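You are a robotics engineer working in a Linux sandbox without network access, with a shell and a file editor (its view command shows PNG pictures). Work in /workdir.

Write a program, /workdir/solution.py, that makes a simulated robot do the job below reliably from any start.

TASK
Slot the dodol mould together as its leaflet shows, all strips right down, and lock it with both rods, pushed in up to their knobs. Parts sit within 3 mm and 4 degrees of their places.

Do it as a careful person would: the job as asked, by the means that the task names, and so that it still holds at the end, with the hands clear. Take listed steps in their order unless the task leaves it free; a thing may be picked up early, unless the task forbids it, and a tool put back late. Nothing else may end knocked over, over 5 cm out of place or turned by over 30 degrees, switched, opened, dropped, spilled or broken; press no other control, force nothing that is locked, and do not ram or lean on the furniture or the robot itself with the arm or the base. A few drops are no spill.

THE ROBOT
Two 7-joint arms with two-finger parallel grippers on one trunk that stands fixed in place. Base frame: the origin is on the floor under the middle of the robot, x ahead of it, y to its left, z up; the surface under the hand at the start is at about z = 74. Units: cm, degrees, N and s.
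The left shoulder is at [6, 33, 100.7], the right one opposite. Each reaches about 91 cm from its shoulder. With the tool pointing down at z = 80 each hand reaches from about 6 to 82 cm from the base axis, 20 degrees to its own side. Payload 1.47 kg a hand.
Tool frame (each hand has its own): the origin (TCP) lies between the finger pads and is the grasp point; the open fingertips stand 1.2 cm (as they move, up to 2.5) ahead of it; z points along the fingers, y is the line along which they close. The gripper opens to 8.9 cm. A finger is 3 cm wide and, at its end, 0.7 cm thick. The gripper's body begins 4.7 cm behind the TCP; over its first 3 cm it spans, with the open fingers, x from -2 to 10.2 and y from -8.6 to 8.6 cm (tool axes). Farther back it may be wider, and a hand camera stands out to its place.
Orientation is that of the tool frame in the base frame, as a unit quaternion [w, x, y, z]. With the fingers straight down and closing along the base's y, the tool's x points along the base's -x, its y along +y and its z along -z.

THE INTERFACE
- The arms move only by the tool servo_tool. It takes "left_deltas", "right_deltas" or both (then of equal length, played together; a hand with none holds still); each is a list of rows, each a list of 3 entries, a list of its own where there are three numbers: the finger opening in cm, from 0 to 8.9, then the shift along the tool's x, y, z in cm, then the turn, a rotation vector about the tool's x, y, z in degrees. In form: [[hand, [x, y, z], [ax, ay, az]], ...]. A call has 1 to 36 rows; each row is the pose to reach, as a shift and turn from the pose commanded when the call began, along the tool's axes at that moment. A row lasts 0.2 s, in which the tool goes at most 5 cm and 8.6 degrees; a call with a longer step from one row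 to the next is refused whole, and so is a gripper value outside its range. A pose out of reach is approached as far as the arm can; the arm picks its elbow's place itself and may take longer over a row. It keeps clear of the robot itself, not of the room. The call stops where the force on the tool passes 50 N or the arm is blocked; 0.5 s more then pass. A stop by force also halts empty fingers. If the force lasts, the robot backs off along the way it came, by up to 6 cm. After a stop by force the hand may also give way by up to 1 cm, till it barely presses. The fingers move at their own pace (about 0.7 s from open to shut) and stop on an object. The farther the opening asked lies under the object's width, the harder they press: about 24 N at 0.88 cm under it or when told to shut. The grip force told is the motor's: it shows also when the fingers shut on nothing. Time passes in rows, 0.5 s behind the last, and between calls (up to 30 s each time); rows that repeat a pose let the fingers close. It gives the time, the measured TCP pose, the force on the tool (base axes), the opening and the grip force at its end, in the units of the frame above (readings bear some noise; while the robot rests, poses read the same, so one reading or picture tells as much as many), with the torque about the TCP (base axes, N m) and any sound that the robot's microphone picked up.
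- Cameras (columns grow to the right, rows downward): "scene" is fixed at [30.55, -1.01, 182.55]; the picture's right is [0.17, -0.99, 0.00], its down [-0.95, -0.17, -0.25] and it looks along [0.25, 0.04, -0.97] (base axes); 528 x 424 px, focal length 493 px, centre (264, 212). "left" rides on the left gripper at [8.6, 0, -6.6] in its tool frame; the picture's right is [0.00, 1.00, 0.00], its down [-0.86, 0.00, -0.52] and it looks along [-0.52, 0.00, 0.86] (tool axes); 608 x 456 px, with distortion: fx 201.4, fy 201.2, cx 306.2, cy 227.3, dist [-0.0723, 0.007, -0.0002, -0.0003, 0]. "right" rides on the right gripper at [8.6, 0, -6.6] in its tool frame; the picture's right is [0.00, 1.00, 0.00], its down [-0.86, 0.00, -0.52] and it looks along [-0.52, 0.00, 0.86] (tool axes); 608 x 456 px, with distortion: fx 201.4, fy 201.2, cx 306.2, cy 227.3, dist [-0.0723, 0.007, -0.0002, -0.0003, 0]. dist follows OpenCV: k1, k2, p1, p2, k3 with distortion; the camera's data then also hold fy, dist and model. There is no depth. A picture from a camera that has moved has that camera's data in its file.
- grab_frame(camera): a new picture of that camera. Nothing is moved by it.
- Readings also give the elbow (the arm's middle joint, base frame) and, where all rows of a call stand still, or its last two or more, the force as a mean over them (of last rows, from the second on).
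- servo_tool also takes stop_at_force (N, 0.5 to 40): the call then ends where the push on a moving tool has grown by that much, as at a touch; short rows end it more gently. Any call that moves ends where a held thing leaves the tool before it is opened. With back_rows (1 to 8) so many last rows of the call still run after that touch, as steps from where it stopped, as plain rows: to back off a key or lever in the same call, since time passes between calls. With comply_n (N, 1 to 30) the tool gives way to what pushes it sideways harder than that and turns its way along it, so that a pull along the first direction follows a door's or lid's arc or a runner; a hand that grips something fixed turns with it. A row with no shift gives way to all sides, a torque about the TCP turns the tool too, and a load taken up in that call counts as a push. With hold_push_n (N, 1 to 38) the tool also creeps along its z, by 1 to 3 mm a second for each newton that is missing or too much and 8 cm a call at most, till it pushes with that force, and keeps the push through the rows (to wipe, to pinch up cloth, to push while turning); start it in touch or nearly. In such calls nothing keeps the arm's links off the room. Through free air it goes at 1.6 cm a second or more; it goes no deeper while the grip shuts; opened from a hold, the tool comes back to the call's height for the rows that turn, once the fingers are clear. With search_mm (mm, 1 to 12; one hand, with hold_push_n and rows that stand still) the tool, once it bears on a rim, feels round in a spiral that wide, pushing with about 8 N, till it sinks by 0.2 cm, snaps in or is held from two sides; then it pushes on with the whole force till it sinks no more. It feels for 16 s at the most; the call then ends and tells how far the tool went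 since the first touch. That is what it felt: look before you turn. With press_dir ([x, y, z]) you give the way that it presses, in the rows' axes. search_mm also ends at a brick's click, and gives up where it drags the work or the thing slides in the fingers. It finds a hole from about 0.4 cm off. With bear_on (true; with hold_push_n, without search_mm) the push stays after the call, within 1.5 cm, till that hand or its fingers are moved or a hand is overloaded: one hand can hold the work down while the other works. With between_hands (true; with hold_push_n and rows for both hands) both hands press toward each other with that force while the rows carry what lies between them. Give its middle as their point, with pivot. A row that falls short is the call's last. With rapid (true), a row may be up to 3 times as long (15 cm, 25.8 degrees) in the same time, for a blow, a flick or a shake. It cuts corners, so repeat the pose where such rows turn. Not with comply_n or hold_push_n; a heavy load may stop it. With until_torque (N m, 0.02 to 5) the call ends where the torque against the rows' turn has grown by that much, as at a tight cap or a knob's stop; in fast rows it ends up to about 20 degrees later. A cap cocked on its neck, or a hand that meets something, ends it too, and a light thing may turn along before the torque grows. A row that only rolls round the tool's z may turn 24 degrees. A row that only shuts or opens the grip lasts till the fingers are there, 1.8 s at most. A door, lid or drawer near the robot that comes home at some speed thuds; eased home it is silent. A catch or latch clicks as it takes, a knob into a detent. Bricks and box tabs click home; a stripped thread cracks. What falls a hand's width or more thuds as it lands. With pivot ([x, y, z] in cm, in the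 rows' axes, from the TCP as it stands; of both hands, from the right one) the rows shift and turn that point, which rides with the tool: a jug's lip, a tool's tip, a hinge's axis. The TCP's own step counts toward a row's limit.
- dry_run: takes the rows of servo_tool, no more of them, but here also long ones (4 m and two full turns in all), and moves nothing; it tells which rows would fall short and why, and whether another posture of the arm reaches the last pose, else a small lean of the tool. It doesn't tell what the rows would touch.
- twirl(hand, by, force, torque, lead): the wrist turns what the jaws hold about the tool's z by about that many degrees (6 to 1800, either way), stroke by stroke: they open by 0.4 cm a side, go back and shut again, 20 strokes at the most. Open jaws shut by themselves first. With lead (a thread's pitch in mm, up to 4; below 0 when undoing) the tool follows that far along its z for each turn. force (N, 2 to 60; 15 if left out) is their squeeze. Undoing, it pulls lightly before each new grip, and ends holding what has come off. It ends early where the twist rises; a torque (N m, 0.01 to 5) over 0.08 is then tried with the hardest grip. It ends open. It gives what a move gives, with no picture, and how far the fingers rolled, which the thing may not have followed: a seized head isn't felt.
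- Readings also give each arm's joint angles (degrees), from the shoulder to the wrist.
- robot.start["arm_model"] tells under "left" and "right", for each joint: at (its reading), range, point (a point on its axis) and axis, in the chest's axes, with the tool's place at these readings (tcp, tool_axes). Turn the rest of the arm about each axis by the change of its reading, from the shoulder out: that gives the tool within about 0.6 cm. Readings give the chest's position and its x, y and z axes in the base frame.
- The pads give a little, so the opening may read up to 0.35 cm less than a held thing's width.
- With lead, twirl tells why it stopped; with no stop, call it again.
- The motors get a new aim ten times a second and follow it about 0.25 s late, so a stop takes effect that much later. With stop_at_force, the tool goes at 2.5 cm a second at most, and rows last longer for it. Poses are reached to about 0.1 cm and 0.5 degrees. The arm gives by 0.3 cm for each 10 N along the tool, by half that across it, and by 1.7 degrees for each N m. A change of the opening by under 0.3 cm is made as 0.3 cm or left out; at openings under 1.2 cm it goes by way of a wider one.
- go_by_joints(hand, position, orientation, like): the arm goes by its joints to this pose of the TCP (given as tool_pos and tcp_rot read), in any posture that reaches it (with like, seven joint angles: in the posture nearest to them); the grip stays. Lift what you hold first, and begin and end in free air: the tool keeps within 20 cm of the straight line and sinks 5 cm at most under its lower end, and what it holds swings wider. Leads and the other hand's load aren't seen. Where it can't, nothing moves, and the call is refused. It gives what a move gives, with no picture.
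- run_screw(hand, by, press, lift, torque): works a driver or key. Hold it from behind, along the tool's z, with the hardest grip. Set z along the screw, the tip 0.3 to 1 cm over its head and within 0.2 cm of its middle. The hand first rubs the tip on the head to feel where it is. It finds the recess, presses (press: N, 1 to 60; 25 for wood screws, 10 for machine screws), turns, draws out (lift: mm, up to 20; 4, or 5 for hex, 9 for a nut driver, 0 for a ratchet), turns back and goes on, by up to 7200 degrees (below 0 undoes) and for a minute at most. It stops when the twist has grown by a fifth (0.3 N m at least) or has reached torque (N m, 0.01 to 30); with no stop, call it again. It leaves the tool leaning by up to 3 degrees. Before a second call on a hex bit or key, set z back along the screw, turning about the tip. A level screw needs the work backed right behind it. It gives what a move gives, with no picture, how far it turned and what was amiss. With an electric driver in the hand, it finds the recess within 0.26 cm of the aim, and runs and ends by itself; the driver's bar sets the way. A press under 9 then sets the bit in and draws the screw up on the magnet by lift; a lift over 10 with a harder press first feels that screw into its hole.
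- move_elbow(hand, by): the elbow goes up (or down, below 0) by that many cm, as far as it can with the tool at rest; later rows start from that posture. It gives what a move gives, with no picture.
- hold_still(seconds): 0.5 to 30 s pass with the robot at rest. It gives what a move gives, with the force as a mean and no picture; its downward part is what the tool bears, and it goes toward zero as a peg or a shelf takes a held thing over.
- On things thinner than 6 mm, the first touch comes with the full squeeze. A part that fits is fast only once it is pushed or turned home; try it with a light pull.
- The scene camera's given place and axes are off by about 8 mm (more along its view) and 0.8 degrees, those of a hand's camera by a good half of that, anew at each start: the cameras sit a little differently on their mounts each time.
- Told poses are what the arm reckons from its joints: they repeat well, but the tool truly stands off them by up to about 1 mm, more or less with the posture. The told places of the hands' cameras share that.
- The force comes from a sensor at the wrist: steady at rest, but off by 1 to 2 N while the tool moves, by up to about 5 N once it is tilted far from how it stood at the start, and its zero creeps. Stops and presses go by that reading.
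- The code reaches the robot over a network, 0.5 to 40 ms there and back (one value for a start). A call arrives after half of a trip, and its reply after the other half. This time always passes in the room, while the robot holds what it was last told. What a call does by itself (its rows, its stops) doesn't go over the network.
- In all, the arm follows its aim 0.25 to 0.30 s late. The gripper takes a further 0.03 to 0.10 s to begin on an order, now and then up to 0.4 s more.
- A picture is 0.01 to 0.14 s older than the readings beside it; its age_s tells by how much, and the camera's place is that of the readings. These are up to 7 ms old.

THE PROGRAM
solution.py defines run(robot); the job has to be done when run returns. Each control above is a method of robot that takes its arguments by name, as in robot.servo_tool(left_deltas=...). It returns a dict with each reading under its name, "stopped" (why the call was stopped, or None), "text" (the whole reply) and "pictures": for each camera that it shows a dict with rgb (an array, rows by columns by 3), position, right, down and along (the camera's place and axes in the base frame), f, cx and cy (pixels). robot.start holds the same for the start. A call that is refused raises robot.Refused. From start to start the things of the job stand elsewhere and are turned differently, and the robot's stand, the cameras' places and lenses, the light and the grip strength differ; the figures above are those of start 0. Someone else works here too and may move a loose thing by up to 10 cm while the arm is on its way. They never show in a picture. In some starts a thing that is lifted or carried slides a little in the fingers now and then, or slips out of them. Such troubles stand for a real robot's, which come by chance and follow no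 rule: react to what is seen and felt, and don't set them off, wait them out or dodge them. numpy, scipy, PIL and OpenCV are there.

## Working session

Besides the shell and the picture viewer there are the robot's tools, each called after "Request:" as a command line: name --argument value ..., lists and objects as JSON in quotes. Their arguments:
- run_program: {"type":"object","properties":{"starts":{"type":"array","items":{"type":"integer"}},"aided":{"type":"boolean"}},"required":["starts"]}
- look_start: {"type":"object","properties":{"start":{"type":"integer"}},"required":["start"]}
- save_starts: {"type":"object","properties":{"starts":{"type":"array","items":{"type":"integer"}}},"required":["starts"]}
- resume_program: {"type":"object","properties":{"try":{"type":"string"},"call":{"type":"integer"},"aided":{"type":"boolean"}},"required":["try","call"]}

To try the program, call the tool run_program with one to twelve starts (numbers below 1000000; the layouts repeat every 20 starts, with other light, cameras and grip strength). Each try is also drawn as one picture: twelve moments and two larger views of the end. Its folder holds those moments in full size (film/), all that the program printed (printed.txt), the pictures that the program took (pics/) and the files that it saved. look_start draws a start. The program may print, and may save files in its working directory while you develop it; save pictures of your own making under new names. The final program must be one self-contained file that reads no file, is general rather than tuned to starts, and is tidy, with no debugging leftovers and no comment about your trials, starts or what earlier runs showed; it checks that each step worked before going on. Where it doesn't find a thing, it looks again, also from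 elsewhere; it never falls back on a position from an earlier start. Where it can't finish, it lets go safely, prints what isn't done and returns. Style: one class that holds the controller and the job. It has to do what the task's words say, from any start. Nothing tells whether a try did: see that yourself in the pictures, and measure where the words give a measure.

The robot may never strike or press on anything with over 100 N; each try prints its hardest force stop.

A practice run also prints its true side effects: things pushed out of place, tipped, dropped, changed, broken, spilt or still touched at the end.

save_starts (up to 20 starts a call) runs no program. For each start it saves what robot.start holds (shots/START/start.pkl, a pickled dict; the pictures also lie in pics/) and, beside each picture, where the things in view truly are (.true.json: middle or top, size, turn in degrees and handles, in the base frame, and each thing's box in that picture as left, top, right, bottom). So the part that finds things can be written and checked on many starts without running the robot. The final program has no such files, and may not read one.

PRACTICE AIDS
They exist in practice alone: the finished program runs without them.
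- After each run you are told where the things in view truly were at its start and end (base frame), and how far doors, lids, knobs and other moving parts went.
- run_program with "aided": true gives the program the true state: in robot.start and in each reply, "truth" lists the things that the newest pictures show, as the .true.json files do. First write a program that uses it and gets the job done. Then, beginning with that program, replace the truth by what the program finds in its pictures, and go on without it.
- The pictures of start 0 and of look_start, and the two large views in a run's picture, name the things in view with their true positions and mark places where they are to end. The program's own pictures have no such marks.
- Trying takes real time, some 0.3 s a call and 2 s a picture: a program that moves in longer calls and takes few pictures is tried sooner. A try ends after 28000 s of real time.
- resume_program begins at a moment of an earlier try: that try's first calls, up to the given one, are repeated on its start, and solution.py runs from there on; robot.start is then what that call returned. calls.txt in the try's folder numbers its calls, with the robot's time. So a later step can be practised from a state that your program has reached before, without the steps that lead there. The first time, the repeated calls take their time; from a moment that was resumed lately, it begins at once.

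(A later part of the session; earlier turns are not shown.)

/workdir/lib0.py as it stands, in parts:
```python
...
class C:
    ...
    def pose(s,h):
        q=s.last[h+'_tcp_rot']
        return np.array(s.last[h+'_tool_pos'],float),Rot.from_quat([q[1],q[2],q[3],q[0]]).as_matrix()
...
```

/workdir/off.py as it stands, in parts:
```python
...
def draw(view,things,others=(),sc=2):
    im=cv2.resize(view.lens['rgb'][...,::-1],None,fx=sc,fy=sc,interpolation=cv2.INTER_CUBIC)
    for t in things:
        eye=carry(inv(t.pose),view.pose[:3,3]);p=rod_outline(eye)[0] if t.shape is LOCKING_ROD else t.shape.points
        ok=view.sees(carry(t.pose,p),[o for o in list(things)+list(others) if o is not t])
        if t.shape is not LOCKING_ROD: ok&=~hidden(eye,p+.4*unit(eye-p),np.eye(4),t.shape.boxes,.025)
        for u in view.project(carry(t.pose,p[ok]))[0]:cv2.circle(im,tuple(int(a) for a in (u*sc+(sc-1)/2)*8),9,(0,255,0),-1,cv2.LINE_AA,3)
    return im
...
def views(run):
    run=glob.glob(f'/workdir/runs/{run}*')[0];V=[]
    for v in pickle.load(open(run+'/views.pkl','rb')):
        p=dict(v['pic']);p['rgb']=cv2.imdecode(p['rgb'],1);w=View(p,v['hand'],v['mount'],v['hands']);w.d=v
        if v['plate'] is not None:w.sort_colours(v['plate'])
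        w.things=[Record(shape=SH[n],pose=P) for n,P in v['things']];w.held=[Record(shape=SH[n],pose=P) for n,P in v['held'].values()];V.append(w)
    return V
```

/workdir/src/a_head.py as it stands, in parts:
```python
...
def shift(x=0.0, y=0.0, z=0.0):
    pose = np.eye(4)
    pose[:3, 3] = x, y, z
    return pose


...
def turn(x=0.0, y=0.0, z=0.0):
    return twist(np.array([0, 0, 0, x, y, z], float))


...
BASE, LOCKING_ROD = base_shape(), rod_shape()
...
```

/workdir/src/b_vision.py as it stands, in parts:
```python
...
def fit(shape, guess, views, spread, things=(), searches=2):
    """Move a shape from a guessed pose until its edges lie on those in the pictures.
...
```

Request:
run_program --starts '[16,5]' --aided true

```text
start 16: the program crashed; ended at 369 s after 190 calls; force stops 0; side effects: mould short0 is still touched; picture: runs/015_start16/film.png
truly, at the start (base frame, cm): mould base middle [59.1, 3.4, 77.5], turned -87.0 degrees; long divider middle [56.1, 43.2, 76.9], turned 1.0 degrees; long mould wall middle [56.2, 38.7, 76.9], turned 1.0 degrees; long mould wall middle [56.3, 34.2, 76.9], turned 1.0 degrees; long divider middle [56.4, 30.2, 76.9], turned 1.0 degrees; short divider middle [59.1, -18.5, 76.9], turned 5.0 degrees; short mould wall middle [59.5, -23.1, 76.9], turned 5.0 degrees; short divider middle [59.9, -27.7, 76.9], turned 5.0 degrees; short mould wall middle [60.3, -32.2, 76.9], turned 5.0 degrees; short divider middle [60.6, -36.8, 76.9], turned 5.0 degrees; locking rod middle [56.5, 25.9, 75.6], turned -179.0 degrees; locking rod middle [56.6, 22.2, 75.6], turned -179.0 degrees; mould rod board middle [56.3, 32.7, 75.1], turned -89.0 degrees; mould strip board middle [59.9, -27.7, 75.1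], turned -85.0 degrees
truly, at the end (base frame, cm): mould base middle [59.1, 3.4, 77.5], turned -87.0 degrees; long divider middle [56.9, 3.2, 77.5], turned 93.0 degrees; long mould wall middle [52.2, 2.9, 77.5], turned 93.0 degrees; long mould wall middle [66.2, 3.8, 77.5], turned 93.0 degrees; long divider middle [61.4, 3.5, 77.5], turned 93.0 degrees; short divider middle [59.1, -18.5, 76.9], turned 5.0 degrees; short mould wall middle [59.3, -14.2, 84.2], turned -84.0 degrees; short divider middle [59.9, -27.7, 76.9], turned 5.0 degrees; short mould wall middle [60.3, -32.2, 76.9], turned 5.0 degrees; short divider middle [60.6, -36.8, 76.9], turned 5.0 degrees; locking rod middle [56.5, 25.9, 75.6], turned -179.0 degrees; locking rod middle [56.6, 22.2, 75.6], turned -179.0 degrees; mould strip board middle [59.9, -27.7, 75.1], turned -85.0 degrees; mould rod board middle [56.3, 32.7, 75.1], turned -89.0 degrees; mould leaflet middle [88.3, 0.3, 87.3], turned -75.0 degrees; blue syrup pan middle [79.0, 63.0, 77.7], turned 0.0 degrees
Setback: a long divider slipped out of the fingers
Traceback (most recent call last):
  File "solution.py", line 1450, in run
    try: job.run()
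         ~~~~~~~^^
  File "solution.py", line 1405, in run
    self.install(seat)
    ~~~~~~~~~~~~^^^^^^
  File "solution.py", line 1373, in install
    (self.push_in if seat.shape is LOCKING_ROD else self.slot_in)(hand, home)
    ~~~~~~~~~~~~~~~~~~~~~~~~~~~~~~~~~~~~~~~~~~~~~~~~~~~~~~~~~~~~~^^^^^^^^^^^^
  File "solution.py", line 1280, in slot_in
    self.travel(hand, pose @ way_in(load.shape) @ inv(load.place))
    ~~~~~~~~~~~^^^^^^^^^^^^^^^^^^^^^^^^^^^^^^^^^^^^^^^^^^^^^^^^^^^
  File "solution.py", line 869, in travel
    self.follow(hand, path)
    ~~~~~~~~~~~^^^^^^^^^^^^
  File "solution.py", line 881, in follow
    if self.play(hand, path + [path[-1]]):
       ~~~~~~~~~^^^^^^^^^^^^^^^^^^^^^^^^^
  File "solution.py", line 790, in play
    self.reading = self.robot.servo_tool(**{hand + "_deltas": rows}, **options)
                   ~~~~~~~~~~~~~~~~~~~~~^^^^^^^^^^^^^^^^^^^^^^^^^^^^^^^^^^^^^^^
  File "solution.py", line 1443, in call
    r = getattr(self.robot, name)(**kw); self.calls += 1
Refused: row 1 steps farther than a row can; nothing moved

start 5: the program crashed; ended at 616 s after 325 calls; force stops 0; side effects: mould rod1 is still touched; picture: runs/015_start5/film.png
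truly, at the start (base frame, cm): mould base middle [60.4, 13.4, 77.5], turned -84.0 degrees; long divider middle [55.6, 53.5, 76.9], turned 3.0 degrees; long mould wall middle [55.8, 49.0, 76.9], turned 3.0 degrees; long mould wall middle [56.0, 44.5, 76.9], turned 3.0 degrees; long divider middle [56.2, 40.5, 76.9], turned 3.0 degrees; short divider middle [58.3, -8.0, 76.9], turned 0.0 degrees; short mould wall middle [58.3, -12.6, 76.9], turned 0.0 degrees; short divider middle [58.4, -17.2, 76.9], turned 0.0 degrees; short mould wall middle [58.4, -21.8, 76.9], turned 0.0 degrees; short divider middle [58.4, -26.4, 76.9], turned 0.0 degrees; locking rod middle [56.5, 36.2, 75.6], turned -177.0 degrees; locking rod middle [56.7, 32.6, 75.6], turned -177.0 degrees; mould rod board middle [56.1, 43.0, 75.1], turned -87.0 degrees; mould strip board middle [58.4, -17.2, 75.1], turned -90.0 degrees
truly, at the end (base frame, cm): mould base middle [60.4, 13.4, 77.5], turned -84.0 degrees; long divider middle [58.2, 13.2, 77.5], turned 96.0 degrees; long mould wall middle [67.4, 14.2, 77.5], turned 96.0 degrees; long mould wall middle [53.5, 12.8, 77.5], turned 96.0 degrees; long divider middle [62.7, 13.7, 77.5], turned 96.0 degrees; short divider middle [60.0, 17.9, 77.5], turned -174.0 degrees; short divider middle [60.5, 13.4, 77.5], turned -174.0 degrees; short mould wall middle [61.3, 4.2, 77.5], turned 6.0 degrees; short divider middle [60.9, 9.0, 77.5], turned -174.0 degrees; locking rod middle [56.5, 36.3, 75.6], turned -177.0 degrees; locking rod middle [69.8, -14.6, 83.0], turned -84.0 degrees; mould strip board middle [58.4, -17.4, 75.1], turned -90.0 degrees; stirrer pan middle [78.0, -46.5, 77.6], turned -90.0 degrees; mould leaflet middle [91.0, 15.0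, 87.3], turned -95.0 degrees; mould rod board middle [56.1, 43.0, 75.1], turned -87.0 degrees
Setback: a short divider slipped out of the fingers
Traceback (most recent call last):
  File "solution.py", line 1450, in run
    try: job.run()
         ~~~~~~~^^
  File "solution.py", line 1405, in run
    self.install(seat)
    ~~~~~~~~~~~~^^^^^^
  File "solution.py", line 1373, in install
    (self.push_in if seat.shape is LOCKING_ROD else self.slot_in)(hand, home)
    ~~~~~~~~~~~~~~~~~~~~~~~~~~~~~~~~~~~~~~~~~~~~~~~~~~~~~~~~~~~~~^^^^^^^^^^^^
  File "solution.py", line 1317, in push_in
    self.survey_work(hand, look())
                           ~~~~^^
  File "solution.py", line 1303, in look
    return [self.watch(other, points, across) for across in sides] + [self.snap(hand)]
            ~~~~~~~~~~^^^^^^^^^^^^^^^^^^^^^^^
  File "solution.py", line 980, in watch
    self.travel(hand, self.vantage(hand, points, eyes, worth))
    ~~~~~~~~~~~^^^^^^^^^^^^^^^^^^^^^^^^^^^^^^^^^^^^^^^^^^^^^^^
  File "solution.py", line 869, in travel
    self.follow(hand, path)
    ~~~~~~~~~~~^^^^^^^^^^^^
  File "solution.py", line 881, in follow
    if self.play(hand, path + [path[-1]]):
       ~~~~~~~~~^^^^^^^^^^^^^^^^^^^^^^^^^
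  File "solution.py", line 790, in play
    self.reading = self.robot.servo_tool(**{hand + "_deltas": rows}, **options)
                   ~~~~~~~~~~~~~~~~~~~~~^^^^^^^^^^^^^^^^^^^^^^^^^^^^^^^^^^^^^^^
  File "solution.py", line 1443, in call
    r = getattr(self.robot, name)(**kw); self.calls += 1
Refused: row 1 steps farther than a row can; nothing moved
```

```bash
cd /workdir; sed -n '/PICK short/,$p' runs/015_start16/log.txt | grep -v -E ' pic |view|survey|astray' | cut -c1-150 | tail -n +1 | awk 'NR<16 || /PICK rod/{f=1} NR==16{f=0} f' | head -90
```

```text
347.3 PICK short wall [ 59.56 -23.1   76.92] right [  0.    0.    2.8 180.    0.    0. ]
352.6    relocate short wall 36 0.68 1.00 [-0.02 -0.02 -0.05 -0.4   0.5  -0.31]
357.9    relocate short wall 72 0.66 1.00 [-0.01 -0.04  0.   -0.34  0.28  0.09]
357.9    grip miss [-0.04  0.    0.05 -0.7  -0.46  0.15] False
360.2    shut 1.01 [-0.3, 0.2, 0.3] [-0.06, -0.04, 0.01]
361.4    lifted 1.01 [-0.4, 0.4, 0.1] [-0.07, -0.05, 0.01]
369.0 cpu 66
```

```bash
cd /workdir && tail -4 runs/015_start16/log.txt | cut -c1-200;  grep -E 'SETB|PICK|UNW|lowered|misfit|HANDO|PRESS' runs/015_start5/log.txt | cut -c1-150; sed -n '/PICK rod/,$p' runs/015_start5/log.txt | cut -c1-200
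```

```text
360.2    shut 1.01 [-0.3, 0.2, 0.3] [-0.06, -0.04, 0.01]
361.4    lifted 1.01 [-0.4, 0.4, 0.1] [-0.07, -0.05, 0.01]
369.0    astray right [  3.45  -4.48  -0.11   0.8   -0.35 -57.45] None [-0.2, 0.4, -0.5] 1.01
369.0 cpu 66
 21.6 UNWIND left [131.5, -53.1, -112.3, 92.3, -20.3, 73.7, -100.0]
 68.3 UNWIND left [101.6, -12.7, -118.0, 123.4, -11.3, 36.5, -10.2]
 83.2 UNWIND right [111.9, 25.5, -75.7, 126.6, -5.8, 36.0, 74.5]
 95.8    misfit 477 0.17 0.09 [ 0.09  0.01 -0.88  0.09 -0.21 -1.13]
 95.8    misfit 604 0.18 0.13 [-0.03 -0.15  0.19 -0.04  0.14  0.77]
 95.8    misfit 469 0.15 0.00 [-0.15 -0.12  0.04 -0.15 -0.05  0.28]
 95.8    misfit 498 0.18 0.00 [-0.01 -0.34  0.25 -0.02 -0.25 -0.23]
 95.8    misfit 367 0.25 0.36 [-0.23  0.4   0.11 -0.23  0.36  0.08]
 95.8    misfit 291 0.24 0.33 [-0.01 -0.4   0.14 -0.01 -0.46  0.04]
 95.8    misfit 466 0.13 0.00 [0.11 0.25 0.78 0.1  0.02 0.94]
 95.8    misfit 508 0.09 0.00 [0.21 0.07 0.6  0.21 0.15 0.25]
 95.8    misfit 411 0.12 0.00 [ 0.14 -0.11 -0.19  0.14 -0.1   0.02]
 95.8    misfit 324 0.24 0.11 [-0.02 -0.05 -0.14 -0.03  0.23 -0.11]
 95.8    misfit 378 0.27 0.03 [-0.04 -0.23  0.03 -0.04 -0.13  0.  ]
 95.8 PICK long wall [55.94 49.02 76.94] left [  0.    0.    2.3 180.    0.    0. ]
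150.6    lowered 0.01 [-1.5, 0.1, 3.4] [0.12, 0.11, -0.03]
154.8    misfit 241 0.68 0.99 [ 0.02 -0.    0.03  0.02 -0.01 -0.02]
154.8 PICK long wall [56.14 44.52 76.95] left [  0.    0.    2.3 180.    0.    0. ]
188.1 UNWIND right [6.2, 9.6, 42.5, 123.9, 174.9, -11.1, 176.0]
217.3    lowered 0.02 [-1.7, 0.5, 4.4] [0.09, 0.05, -0.06]
221.5    misfit 242 0.69 0.98 [ 0.02  0.    0.03  0.02 -0.02 -0.02]
221.5 PICK long divider [56.32 40.53 76.96] left [  0.    0.    2.3 180.    0.    0. ]
239.4 UNWIND right [-46.1, -45.7, 109.5, 126.9, -1.4, 20.9, 77.2]
255.5    lowered 0.01 [-1.2, 0.2, 3.3] [0.11, 0.06, 0.03]
259.3    misfit 192 0.78 0.95 [ 0.02 -0.    0.02  0.02  0.   -0.02]
259.3 PICK long divider [55.73 53.53 76.94] left [  0.    0.    2.3 180.    0.    0. ]
284.6    lowered 0.01 [-2.4, 1.0, 5.9] [-0.22, 0.04, -0.05]
288.8    misfit 193 0.77 0.96 [ 0.02  0.01  0.04  0.02 -0.02 -0.  ]
288.8 PICK short wall [ 58.37 -12.72  77.01] left [ -0.   -0.    2.8   0.  180.    0. ]
333.0    lowered 0.03 [-0.7, 0.1, 2.5] [0.06, -0.14, 0.04]
336.8    misfit 94 0.80 0.98 [ 0.06 -0.01 -0.02  0.06  0.   -0.01]
336.8 PICK short wall [ 58.37 -21.89  77.05] right [  0.    0.    2.8 180.    0.    0. ]
367.7    lowered 0.01 [0.3, 0.2, 2.8] [-0.08, -0.06, -0.04]
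372.6    misfit 94 0.80 0.97 [ 0.02  0.02  0.01  0.02 -0.01  0.01]
372.6 PICK short divider [58.36 -8.12 76.99] left [ -0.34  -0.     2.21   0.   165.     0.  ]
410.1    lowered 0.02 [-1.2, 0.3, 4.9] [0.03, 0.26, 0.0]
414.3    misfit 97 0.86 1.00 [ 0.05 -0.   -0.02  0.05 -0.05  0.  ]
414.3 PICK short divider [ 58.36 -17.34  77.03] right [  0.34   0.     2.21 178.46   0.   -23.49]
449.5    lowered 0.01 [0.1, -0.4, 3.9] [-0.03, 0.3, -0.01]
453.3    misfit 99 0.83 1.00 [ 0.04  0.   -0.02  0.04 -0.07 -0.03]
453.3 PICK short divider [ 58.38 -26.51  77.08] right [  0.34   0.     2.21 178.46   0.   -23.49]
470.1 SETBACK a short divider slipped out of the fingers
502.3    misfit 184 0.19 0.02 [-0.06 -0.   -0.13 -0.06 -0.05 -0.19]
502.3    misfit 231 0.32 0.00 [ 0.08  0.09 -0.43  0.08  0.01 -0.47]
502.3    misfit 339 0.34 0.00 [-0.25 -0.12 -0.07 -0.25 -0.04 -0.48]
502.3 PICK short divider [ 58.17 -26.65  77.05] right [  0.34   0.     2.21 178.46   0.   -23.49]
532.7 UNWIND right [175.5, -78.2, -89.3, 77.2, -92.6, 89.1, -106.3]
560.2    lowered 0.02 [0.4, 0.0, 3.3] [-0.04, 0.15, -0.02]
564.0    misfit 98 0.86 1.00 [0.02 0.04 0.01 0.02 0.05 0.02]
564.0 PICK rod [56.76 32.46 75.65] left [  0.    0.    1.7 180.    0.    0. ]
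578.5 HANDOVER left [ 54.2    6.7   92.    20.46  76.37 132.27] [-13.65   1.48   0.26 100.     0.     0.  ]
564.0 PICK rod [56.76 32.46 75.65] left [  0.    0.    1.7 180.    0.    0. ]
569.4   pic 97 left call 301
569.4    relocate rod 72 0.72 0.94 [-0.08  0.14 -0.16 -0.   -0.41  0.4 ]
574.7   pic 98 left call 304
574.7    relocate rod 116 0.68 0.86 [-0.19 -0.04 -0.19 -0.    0.25 -0.25]
574.7    grip miss [-0.23 -0.06  0.28 -0.11 -0.27  0.46] False
575.9    astray left [ 0.06  0.14 -0.09 -0.01  0.02 -0.33] None [-0.7, -1.1, 3.9] 2.41
577.3    shut 0.75 [-0.7, 0.5, 4.0] [0.01, 0.14, 0.01]
578.5    astray left [ 0.01 -0.06  0.16  0.   -0.   -0.  ] None [-0.1, 0.4, -0.1] 0.75
578.5    lifted 0.75 [-0.1, 0.4, -0.1] [-0.05, -0.04, 0.01]
578.5 HANDOVER left [ 54.2    6.7   92.    20.46  76.37 132.27] [-13.65   1.48   0.26 100.     0.     0.  ]
583.3    astray right [-0.05 -0.16 -0.04 -0.16  0.15  0.35] None [0.3, -0.3, 0.8] 8.84
593.2    astray left [ 0.16 -0.07 -0.08  0.25  0.17  0.03] None [-2.4, 0.0, -1.2] 0.75
599.8   pic 99 right call 314
599.8   pic 100 left call 315
599.8    sight 1 69 0.80 0.89 [ 0.4  -0.08  0.26  0.   -0.48 -0.41]
605.2   pic 101 right call 318
605.2    relocate rod 109 0.77 0.90 [ 0.01  0.01 -0.02 29.75  0.06 -0.12]
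605.2    grip miss [-0.07  0.81  0.1  29.63 -0.43  0.3 ] False
607.7    astray right [ 0.03 -0.17  0.09  0.21  0.22 -0.46] None [-1.0, -2.1, 0.5] 1.52
607.7    shut 1.52 [-1.0, -2.1, 0.5] [-0.11, 0.07, 0.19]
610.5    handed 1.48 [0.0, 0.0, 0.4] [-0.05, 0.03, -0.01]
613.5    astray right [ 0.13 -0.16  0.01  0.   -0.11  0.39] None [0.2, 0.0, 1.0] 1.48
616.0    astray left [  8.36 -10.76  -1.39  38.49 -46.89 -63.33] None [-2.0, 0.2, -1.7] 8.88
616.0 cpu 58
```

View /workdir/runs/015_start5/film.png

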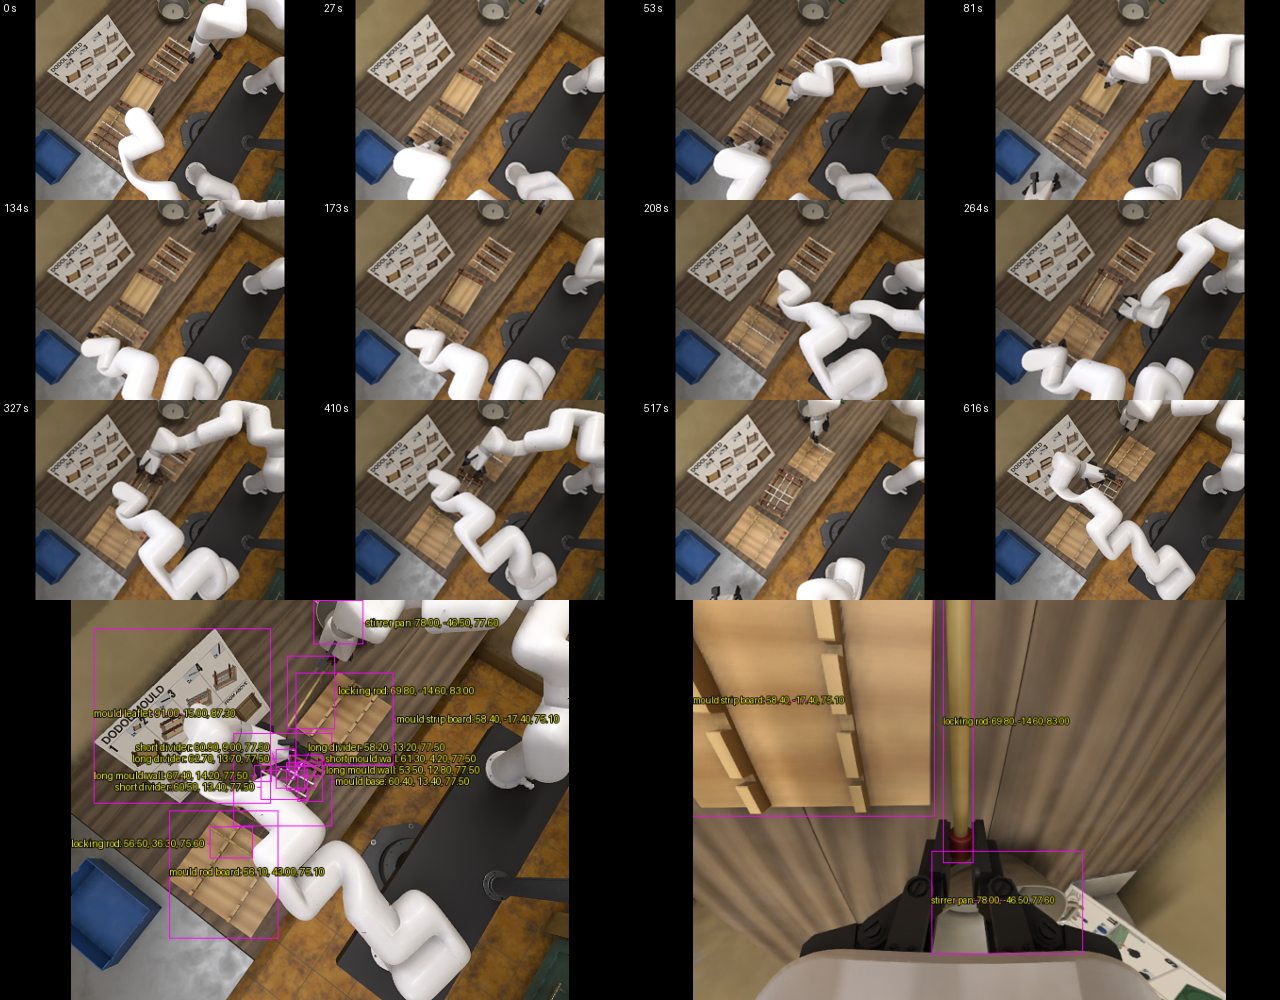

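```bash
cd /workdir && cat > t10.py <<'E'
from off import *
V=views('015_start5')
ims=[]
for i in (97,98,99,100,101):
    v=V[i]
    tr=[t for t in v.d['truth'] if t['name']=='locking rod'];print(i,tr)
    rods=v.held or [t for t in v.things if t.shape is LOCKING_ROD]
    for r in rods: r.pose=fit(LOCKING_ROD,r.pose,V[99:102] if i>98 else V[97:99],[.4,.3,.3,.01,1,1]).pose;print(r.pose[:3,3])
    if i!=100: ims.append(draw(v,rods,sc=2)[:,250:950] if i<99 else draw(v,rods,sc=2)[:,100:800])
cv2.imwrite('tmp/a.png',np.hstack([ims[0][:,250:480],ims[1][:,230:500],ims[2],]))
E
python3 t10.py
```

```text
97 [{'name': 'locking rod', 'centre': [56.5, 36.2, 75.6], 'size': [28.1, 1.5, 1.5], 'yaw': -177.0, 'tilt': 0, 'foot_top_z': [74.8, 76.3]}, {'name': 'locking rod', 'centre': [56.7, 32.5, 75.6], 'size': [28.1, 1.5, 1.5], 'yaw': -177.0, 'tilt': 0, 'foot_top_z': [74.8, 76.3]}]
[56.56 32.55 75.24]
[56.66 36.37 75.38]
98 [{'name': 'locking rod', 'centre': [56.5, 36.2, 75.6], 'size': [28.1, 1.5, 1.5], 'yaw': -177.0, 'tilt': 0, 'foot_top_z': [74.8, 76.3]}, {'name': 'locking rod', 'centre': [56.7, 32.5, 75.6], 'size': [28.1, 1.5, 1.5], 'yaw': -177.0, 'tilt': 0, 'foot_top_z': [74.8, 76.3]}]
[56.42 32.54 75.08]
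[56.66 36.37 75.38]
99 [{'name': 'locking rod', 'centre': [56.5, 36.3, 75.6], 'size': [28.1, 1.5, 1.5], 'yaw': -177.0, 'tilt': 0, 'foot_top_z': [74.8, 76.3]}, {'name': 'locking rod', 'centre': [54.0, 7.1, 92.2], 'size': [28.1, 1.5, 1.5], 'yaw': -30.0, 'tilt': 60, 'foot_top_z': [91.2, 93.3]}]
[53.86  7.23 92.16]
100 [{'name': 'locking rod', 'centre': [56.5, 36.3, 75.6], 'size': [28.1, 1.5, 1.5], 'yaw': -177.0, 'tilt': 0, 'foot_top_z': [74.8, 76.3]}, {'name': 'locking rod', 'centre': [54.0, 7.1, 92.2], 'size': [28.1, 1.5, 1.5], 'yaw': -30.0, 'tilt': 60, 'foot_top_z': [91.2, 93.3]}]
[53.86  7.23 92.16]
101 [{'name': 'locking rod', 'centre': [56.5, 36.3, 75.6], 'size': [28.1, 1.5, 1.5], 'yaw': -177.0, 'tilt': 0, 'foot_top_z': [74.8, 76.3]}, {'name': 'locking rod', 'centre': [54.0, 7.1, 92.2], 'size': [28.1, 1.5, 1.5], 'yaw': -30.0, 'tilt': 60, 'foot_top_z': [91.2, 93.3]}]
[53.85  7.24 92.16]
```

View /workdir/tmp/a.png

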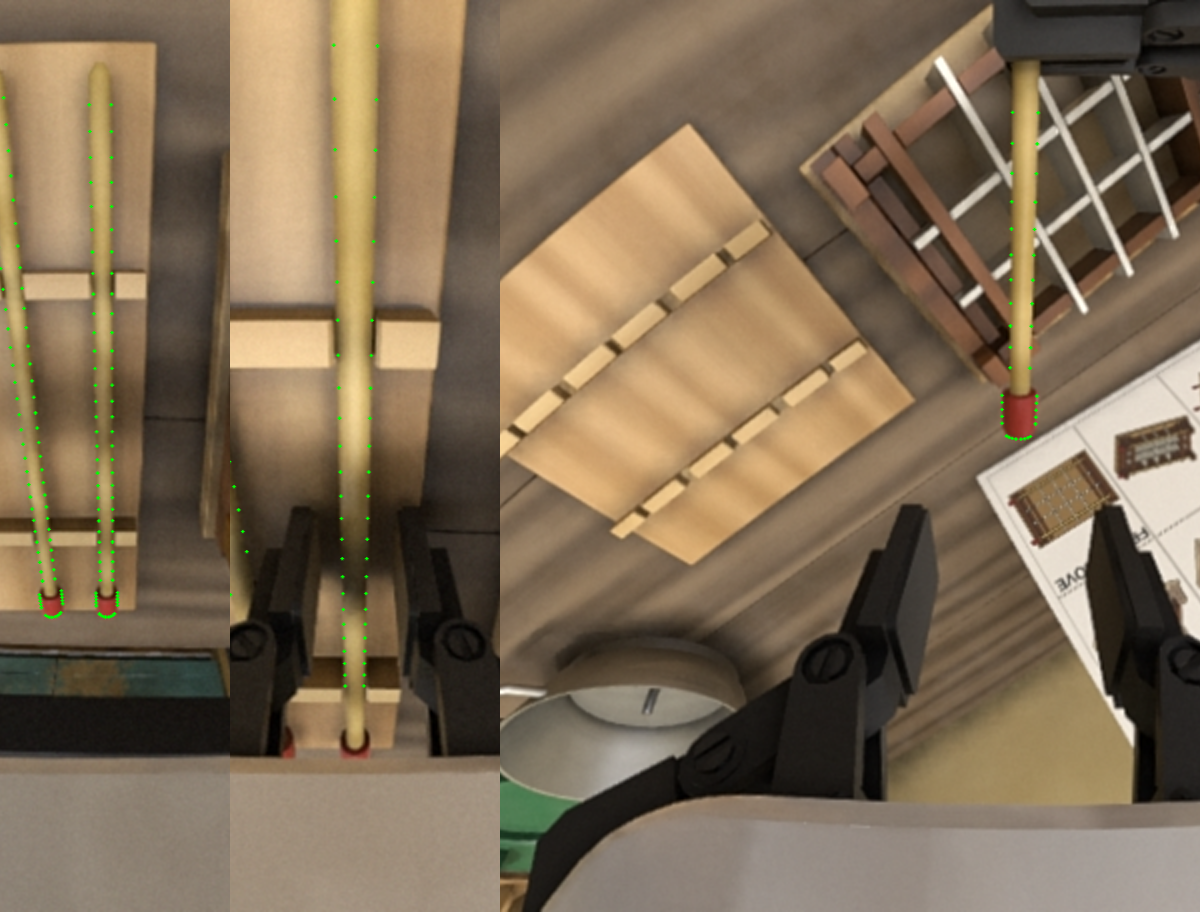

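```bash
cd /workdir && cat > t10.py <<'E'
import off
from off import *
V=views('015_start5')
for R in (.4,.385,.375,.365,.35):
    off.ROD_RADIUS=R;off.KNOB_RADIUS=.75
    P=shift(56.7,32.53,75.6)@turn(z=3)
    print(R,[ (lambda f:(f.pose[:3,3],round(f.share,2)))(fit(LOCKING_ROD,P,w,[.4,.3,.5,.01,1,1])) for w in (V[97:98],V[98:99],V[7:11])])
    print('    ',[ (lambda f:(f.pose[:3,3],round(f.share,2)))(fit(LOCKING_ROD,V[101].held[0].pose,w,[.4,.5,.5,.01,1,1])) for w in (V[99:100],V[100:101],V[101:102],V[99:102])])
E
python3 t10.py
```

```text
0.4 [(array([56.32, 32.57, 75.05]), np.float64(0.68)), (array([56.7 , 32.55, 75.32]), np.float64(0.75)), (array([56.82, 32.61, 75.96]), np.float64(0.51))]
     [(array([54.08,  7.24, 91.88]), np.float64(0.8)), (array([53.98,  7.44, 92.27]), np.float64(0.88)), (array([53.83,  7.18, 92.3 ]), np.float64(0.75)), (array([53.85,  7.24, 92.15]), np.float64(0.76))]
0.385 [(array([56.23, 32.54, 74.83]), np.float64(0.72)), (array([56.7 , 32.55, 75.69]), np.float64(0.75)), (array([56.82, 32.58, 75.96]), np.float64(0.54))]
     [(array([53.97,  7.23, 92.03]), np.float64(0.8)), (array([54.12,  7.66, 92.41]), np.float64(0.83)), (array([54.19,  7.29, 91.79]), np.float64(0.7)), (array([53.85,  7.26, 92.17]), np.float64(0.7))]
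0.375 [(array([56.27, 32.54, 74.87]), np.float64(0.75)), (array([56.7 , 32.55, 75.86]), np.float64(0.72)), (array([56.82, 32.57, 75.95]), np.float64(0.56))]
     [(array([53.92,  7.24, 92.11]), np.float64(0.77)), (array([54.2 ,  7.81, 92.5 ]), np.float64(0.84)), (array([54.06,  7.27, 92.01]), np.float64(0.71)), (array([53.86,  7.27, 92.2 ]), np.float64(0.69))]
0.365 [(array([56.33, 32.54, 74.96]), np.float64(0.77)), (array([56.7 , 32.54, 76.15]), np.float64(0.74)), (array([56.82, 32.56, 75.95]), np.float64(0.57))]
     [(array([54.01,  7.27, 92.01]), np.float64(0.78)), (array([54.29,  7.96, 92.6 ]), np.float64(0.8)), (array([54.  ,  7.28, 92.06]), np.float64(0.69)), (array([53.86,  7.29, 92.22]), np.float64(0.72))]
0.35 [(array([56.44, 32.54, 75.1 ]), np.float64(0.8)), (array([56.7 , 32.54, 76.42]), np.float64(0.72)), (array([56.81, 32.55, 75.93]), np.float64(0.59))]
     [(array([53.99,  7.29, 92.07]), np.float64(0.76)), (array([53.73,  7.01, 92.08]), np.float64(0.81)), (array([53.94,  7.27, 92.18]), np.float64(0.74)), (array([53.84,  7.3 , 92.24]), np.float64(0.75))]
```

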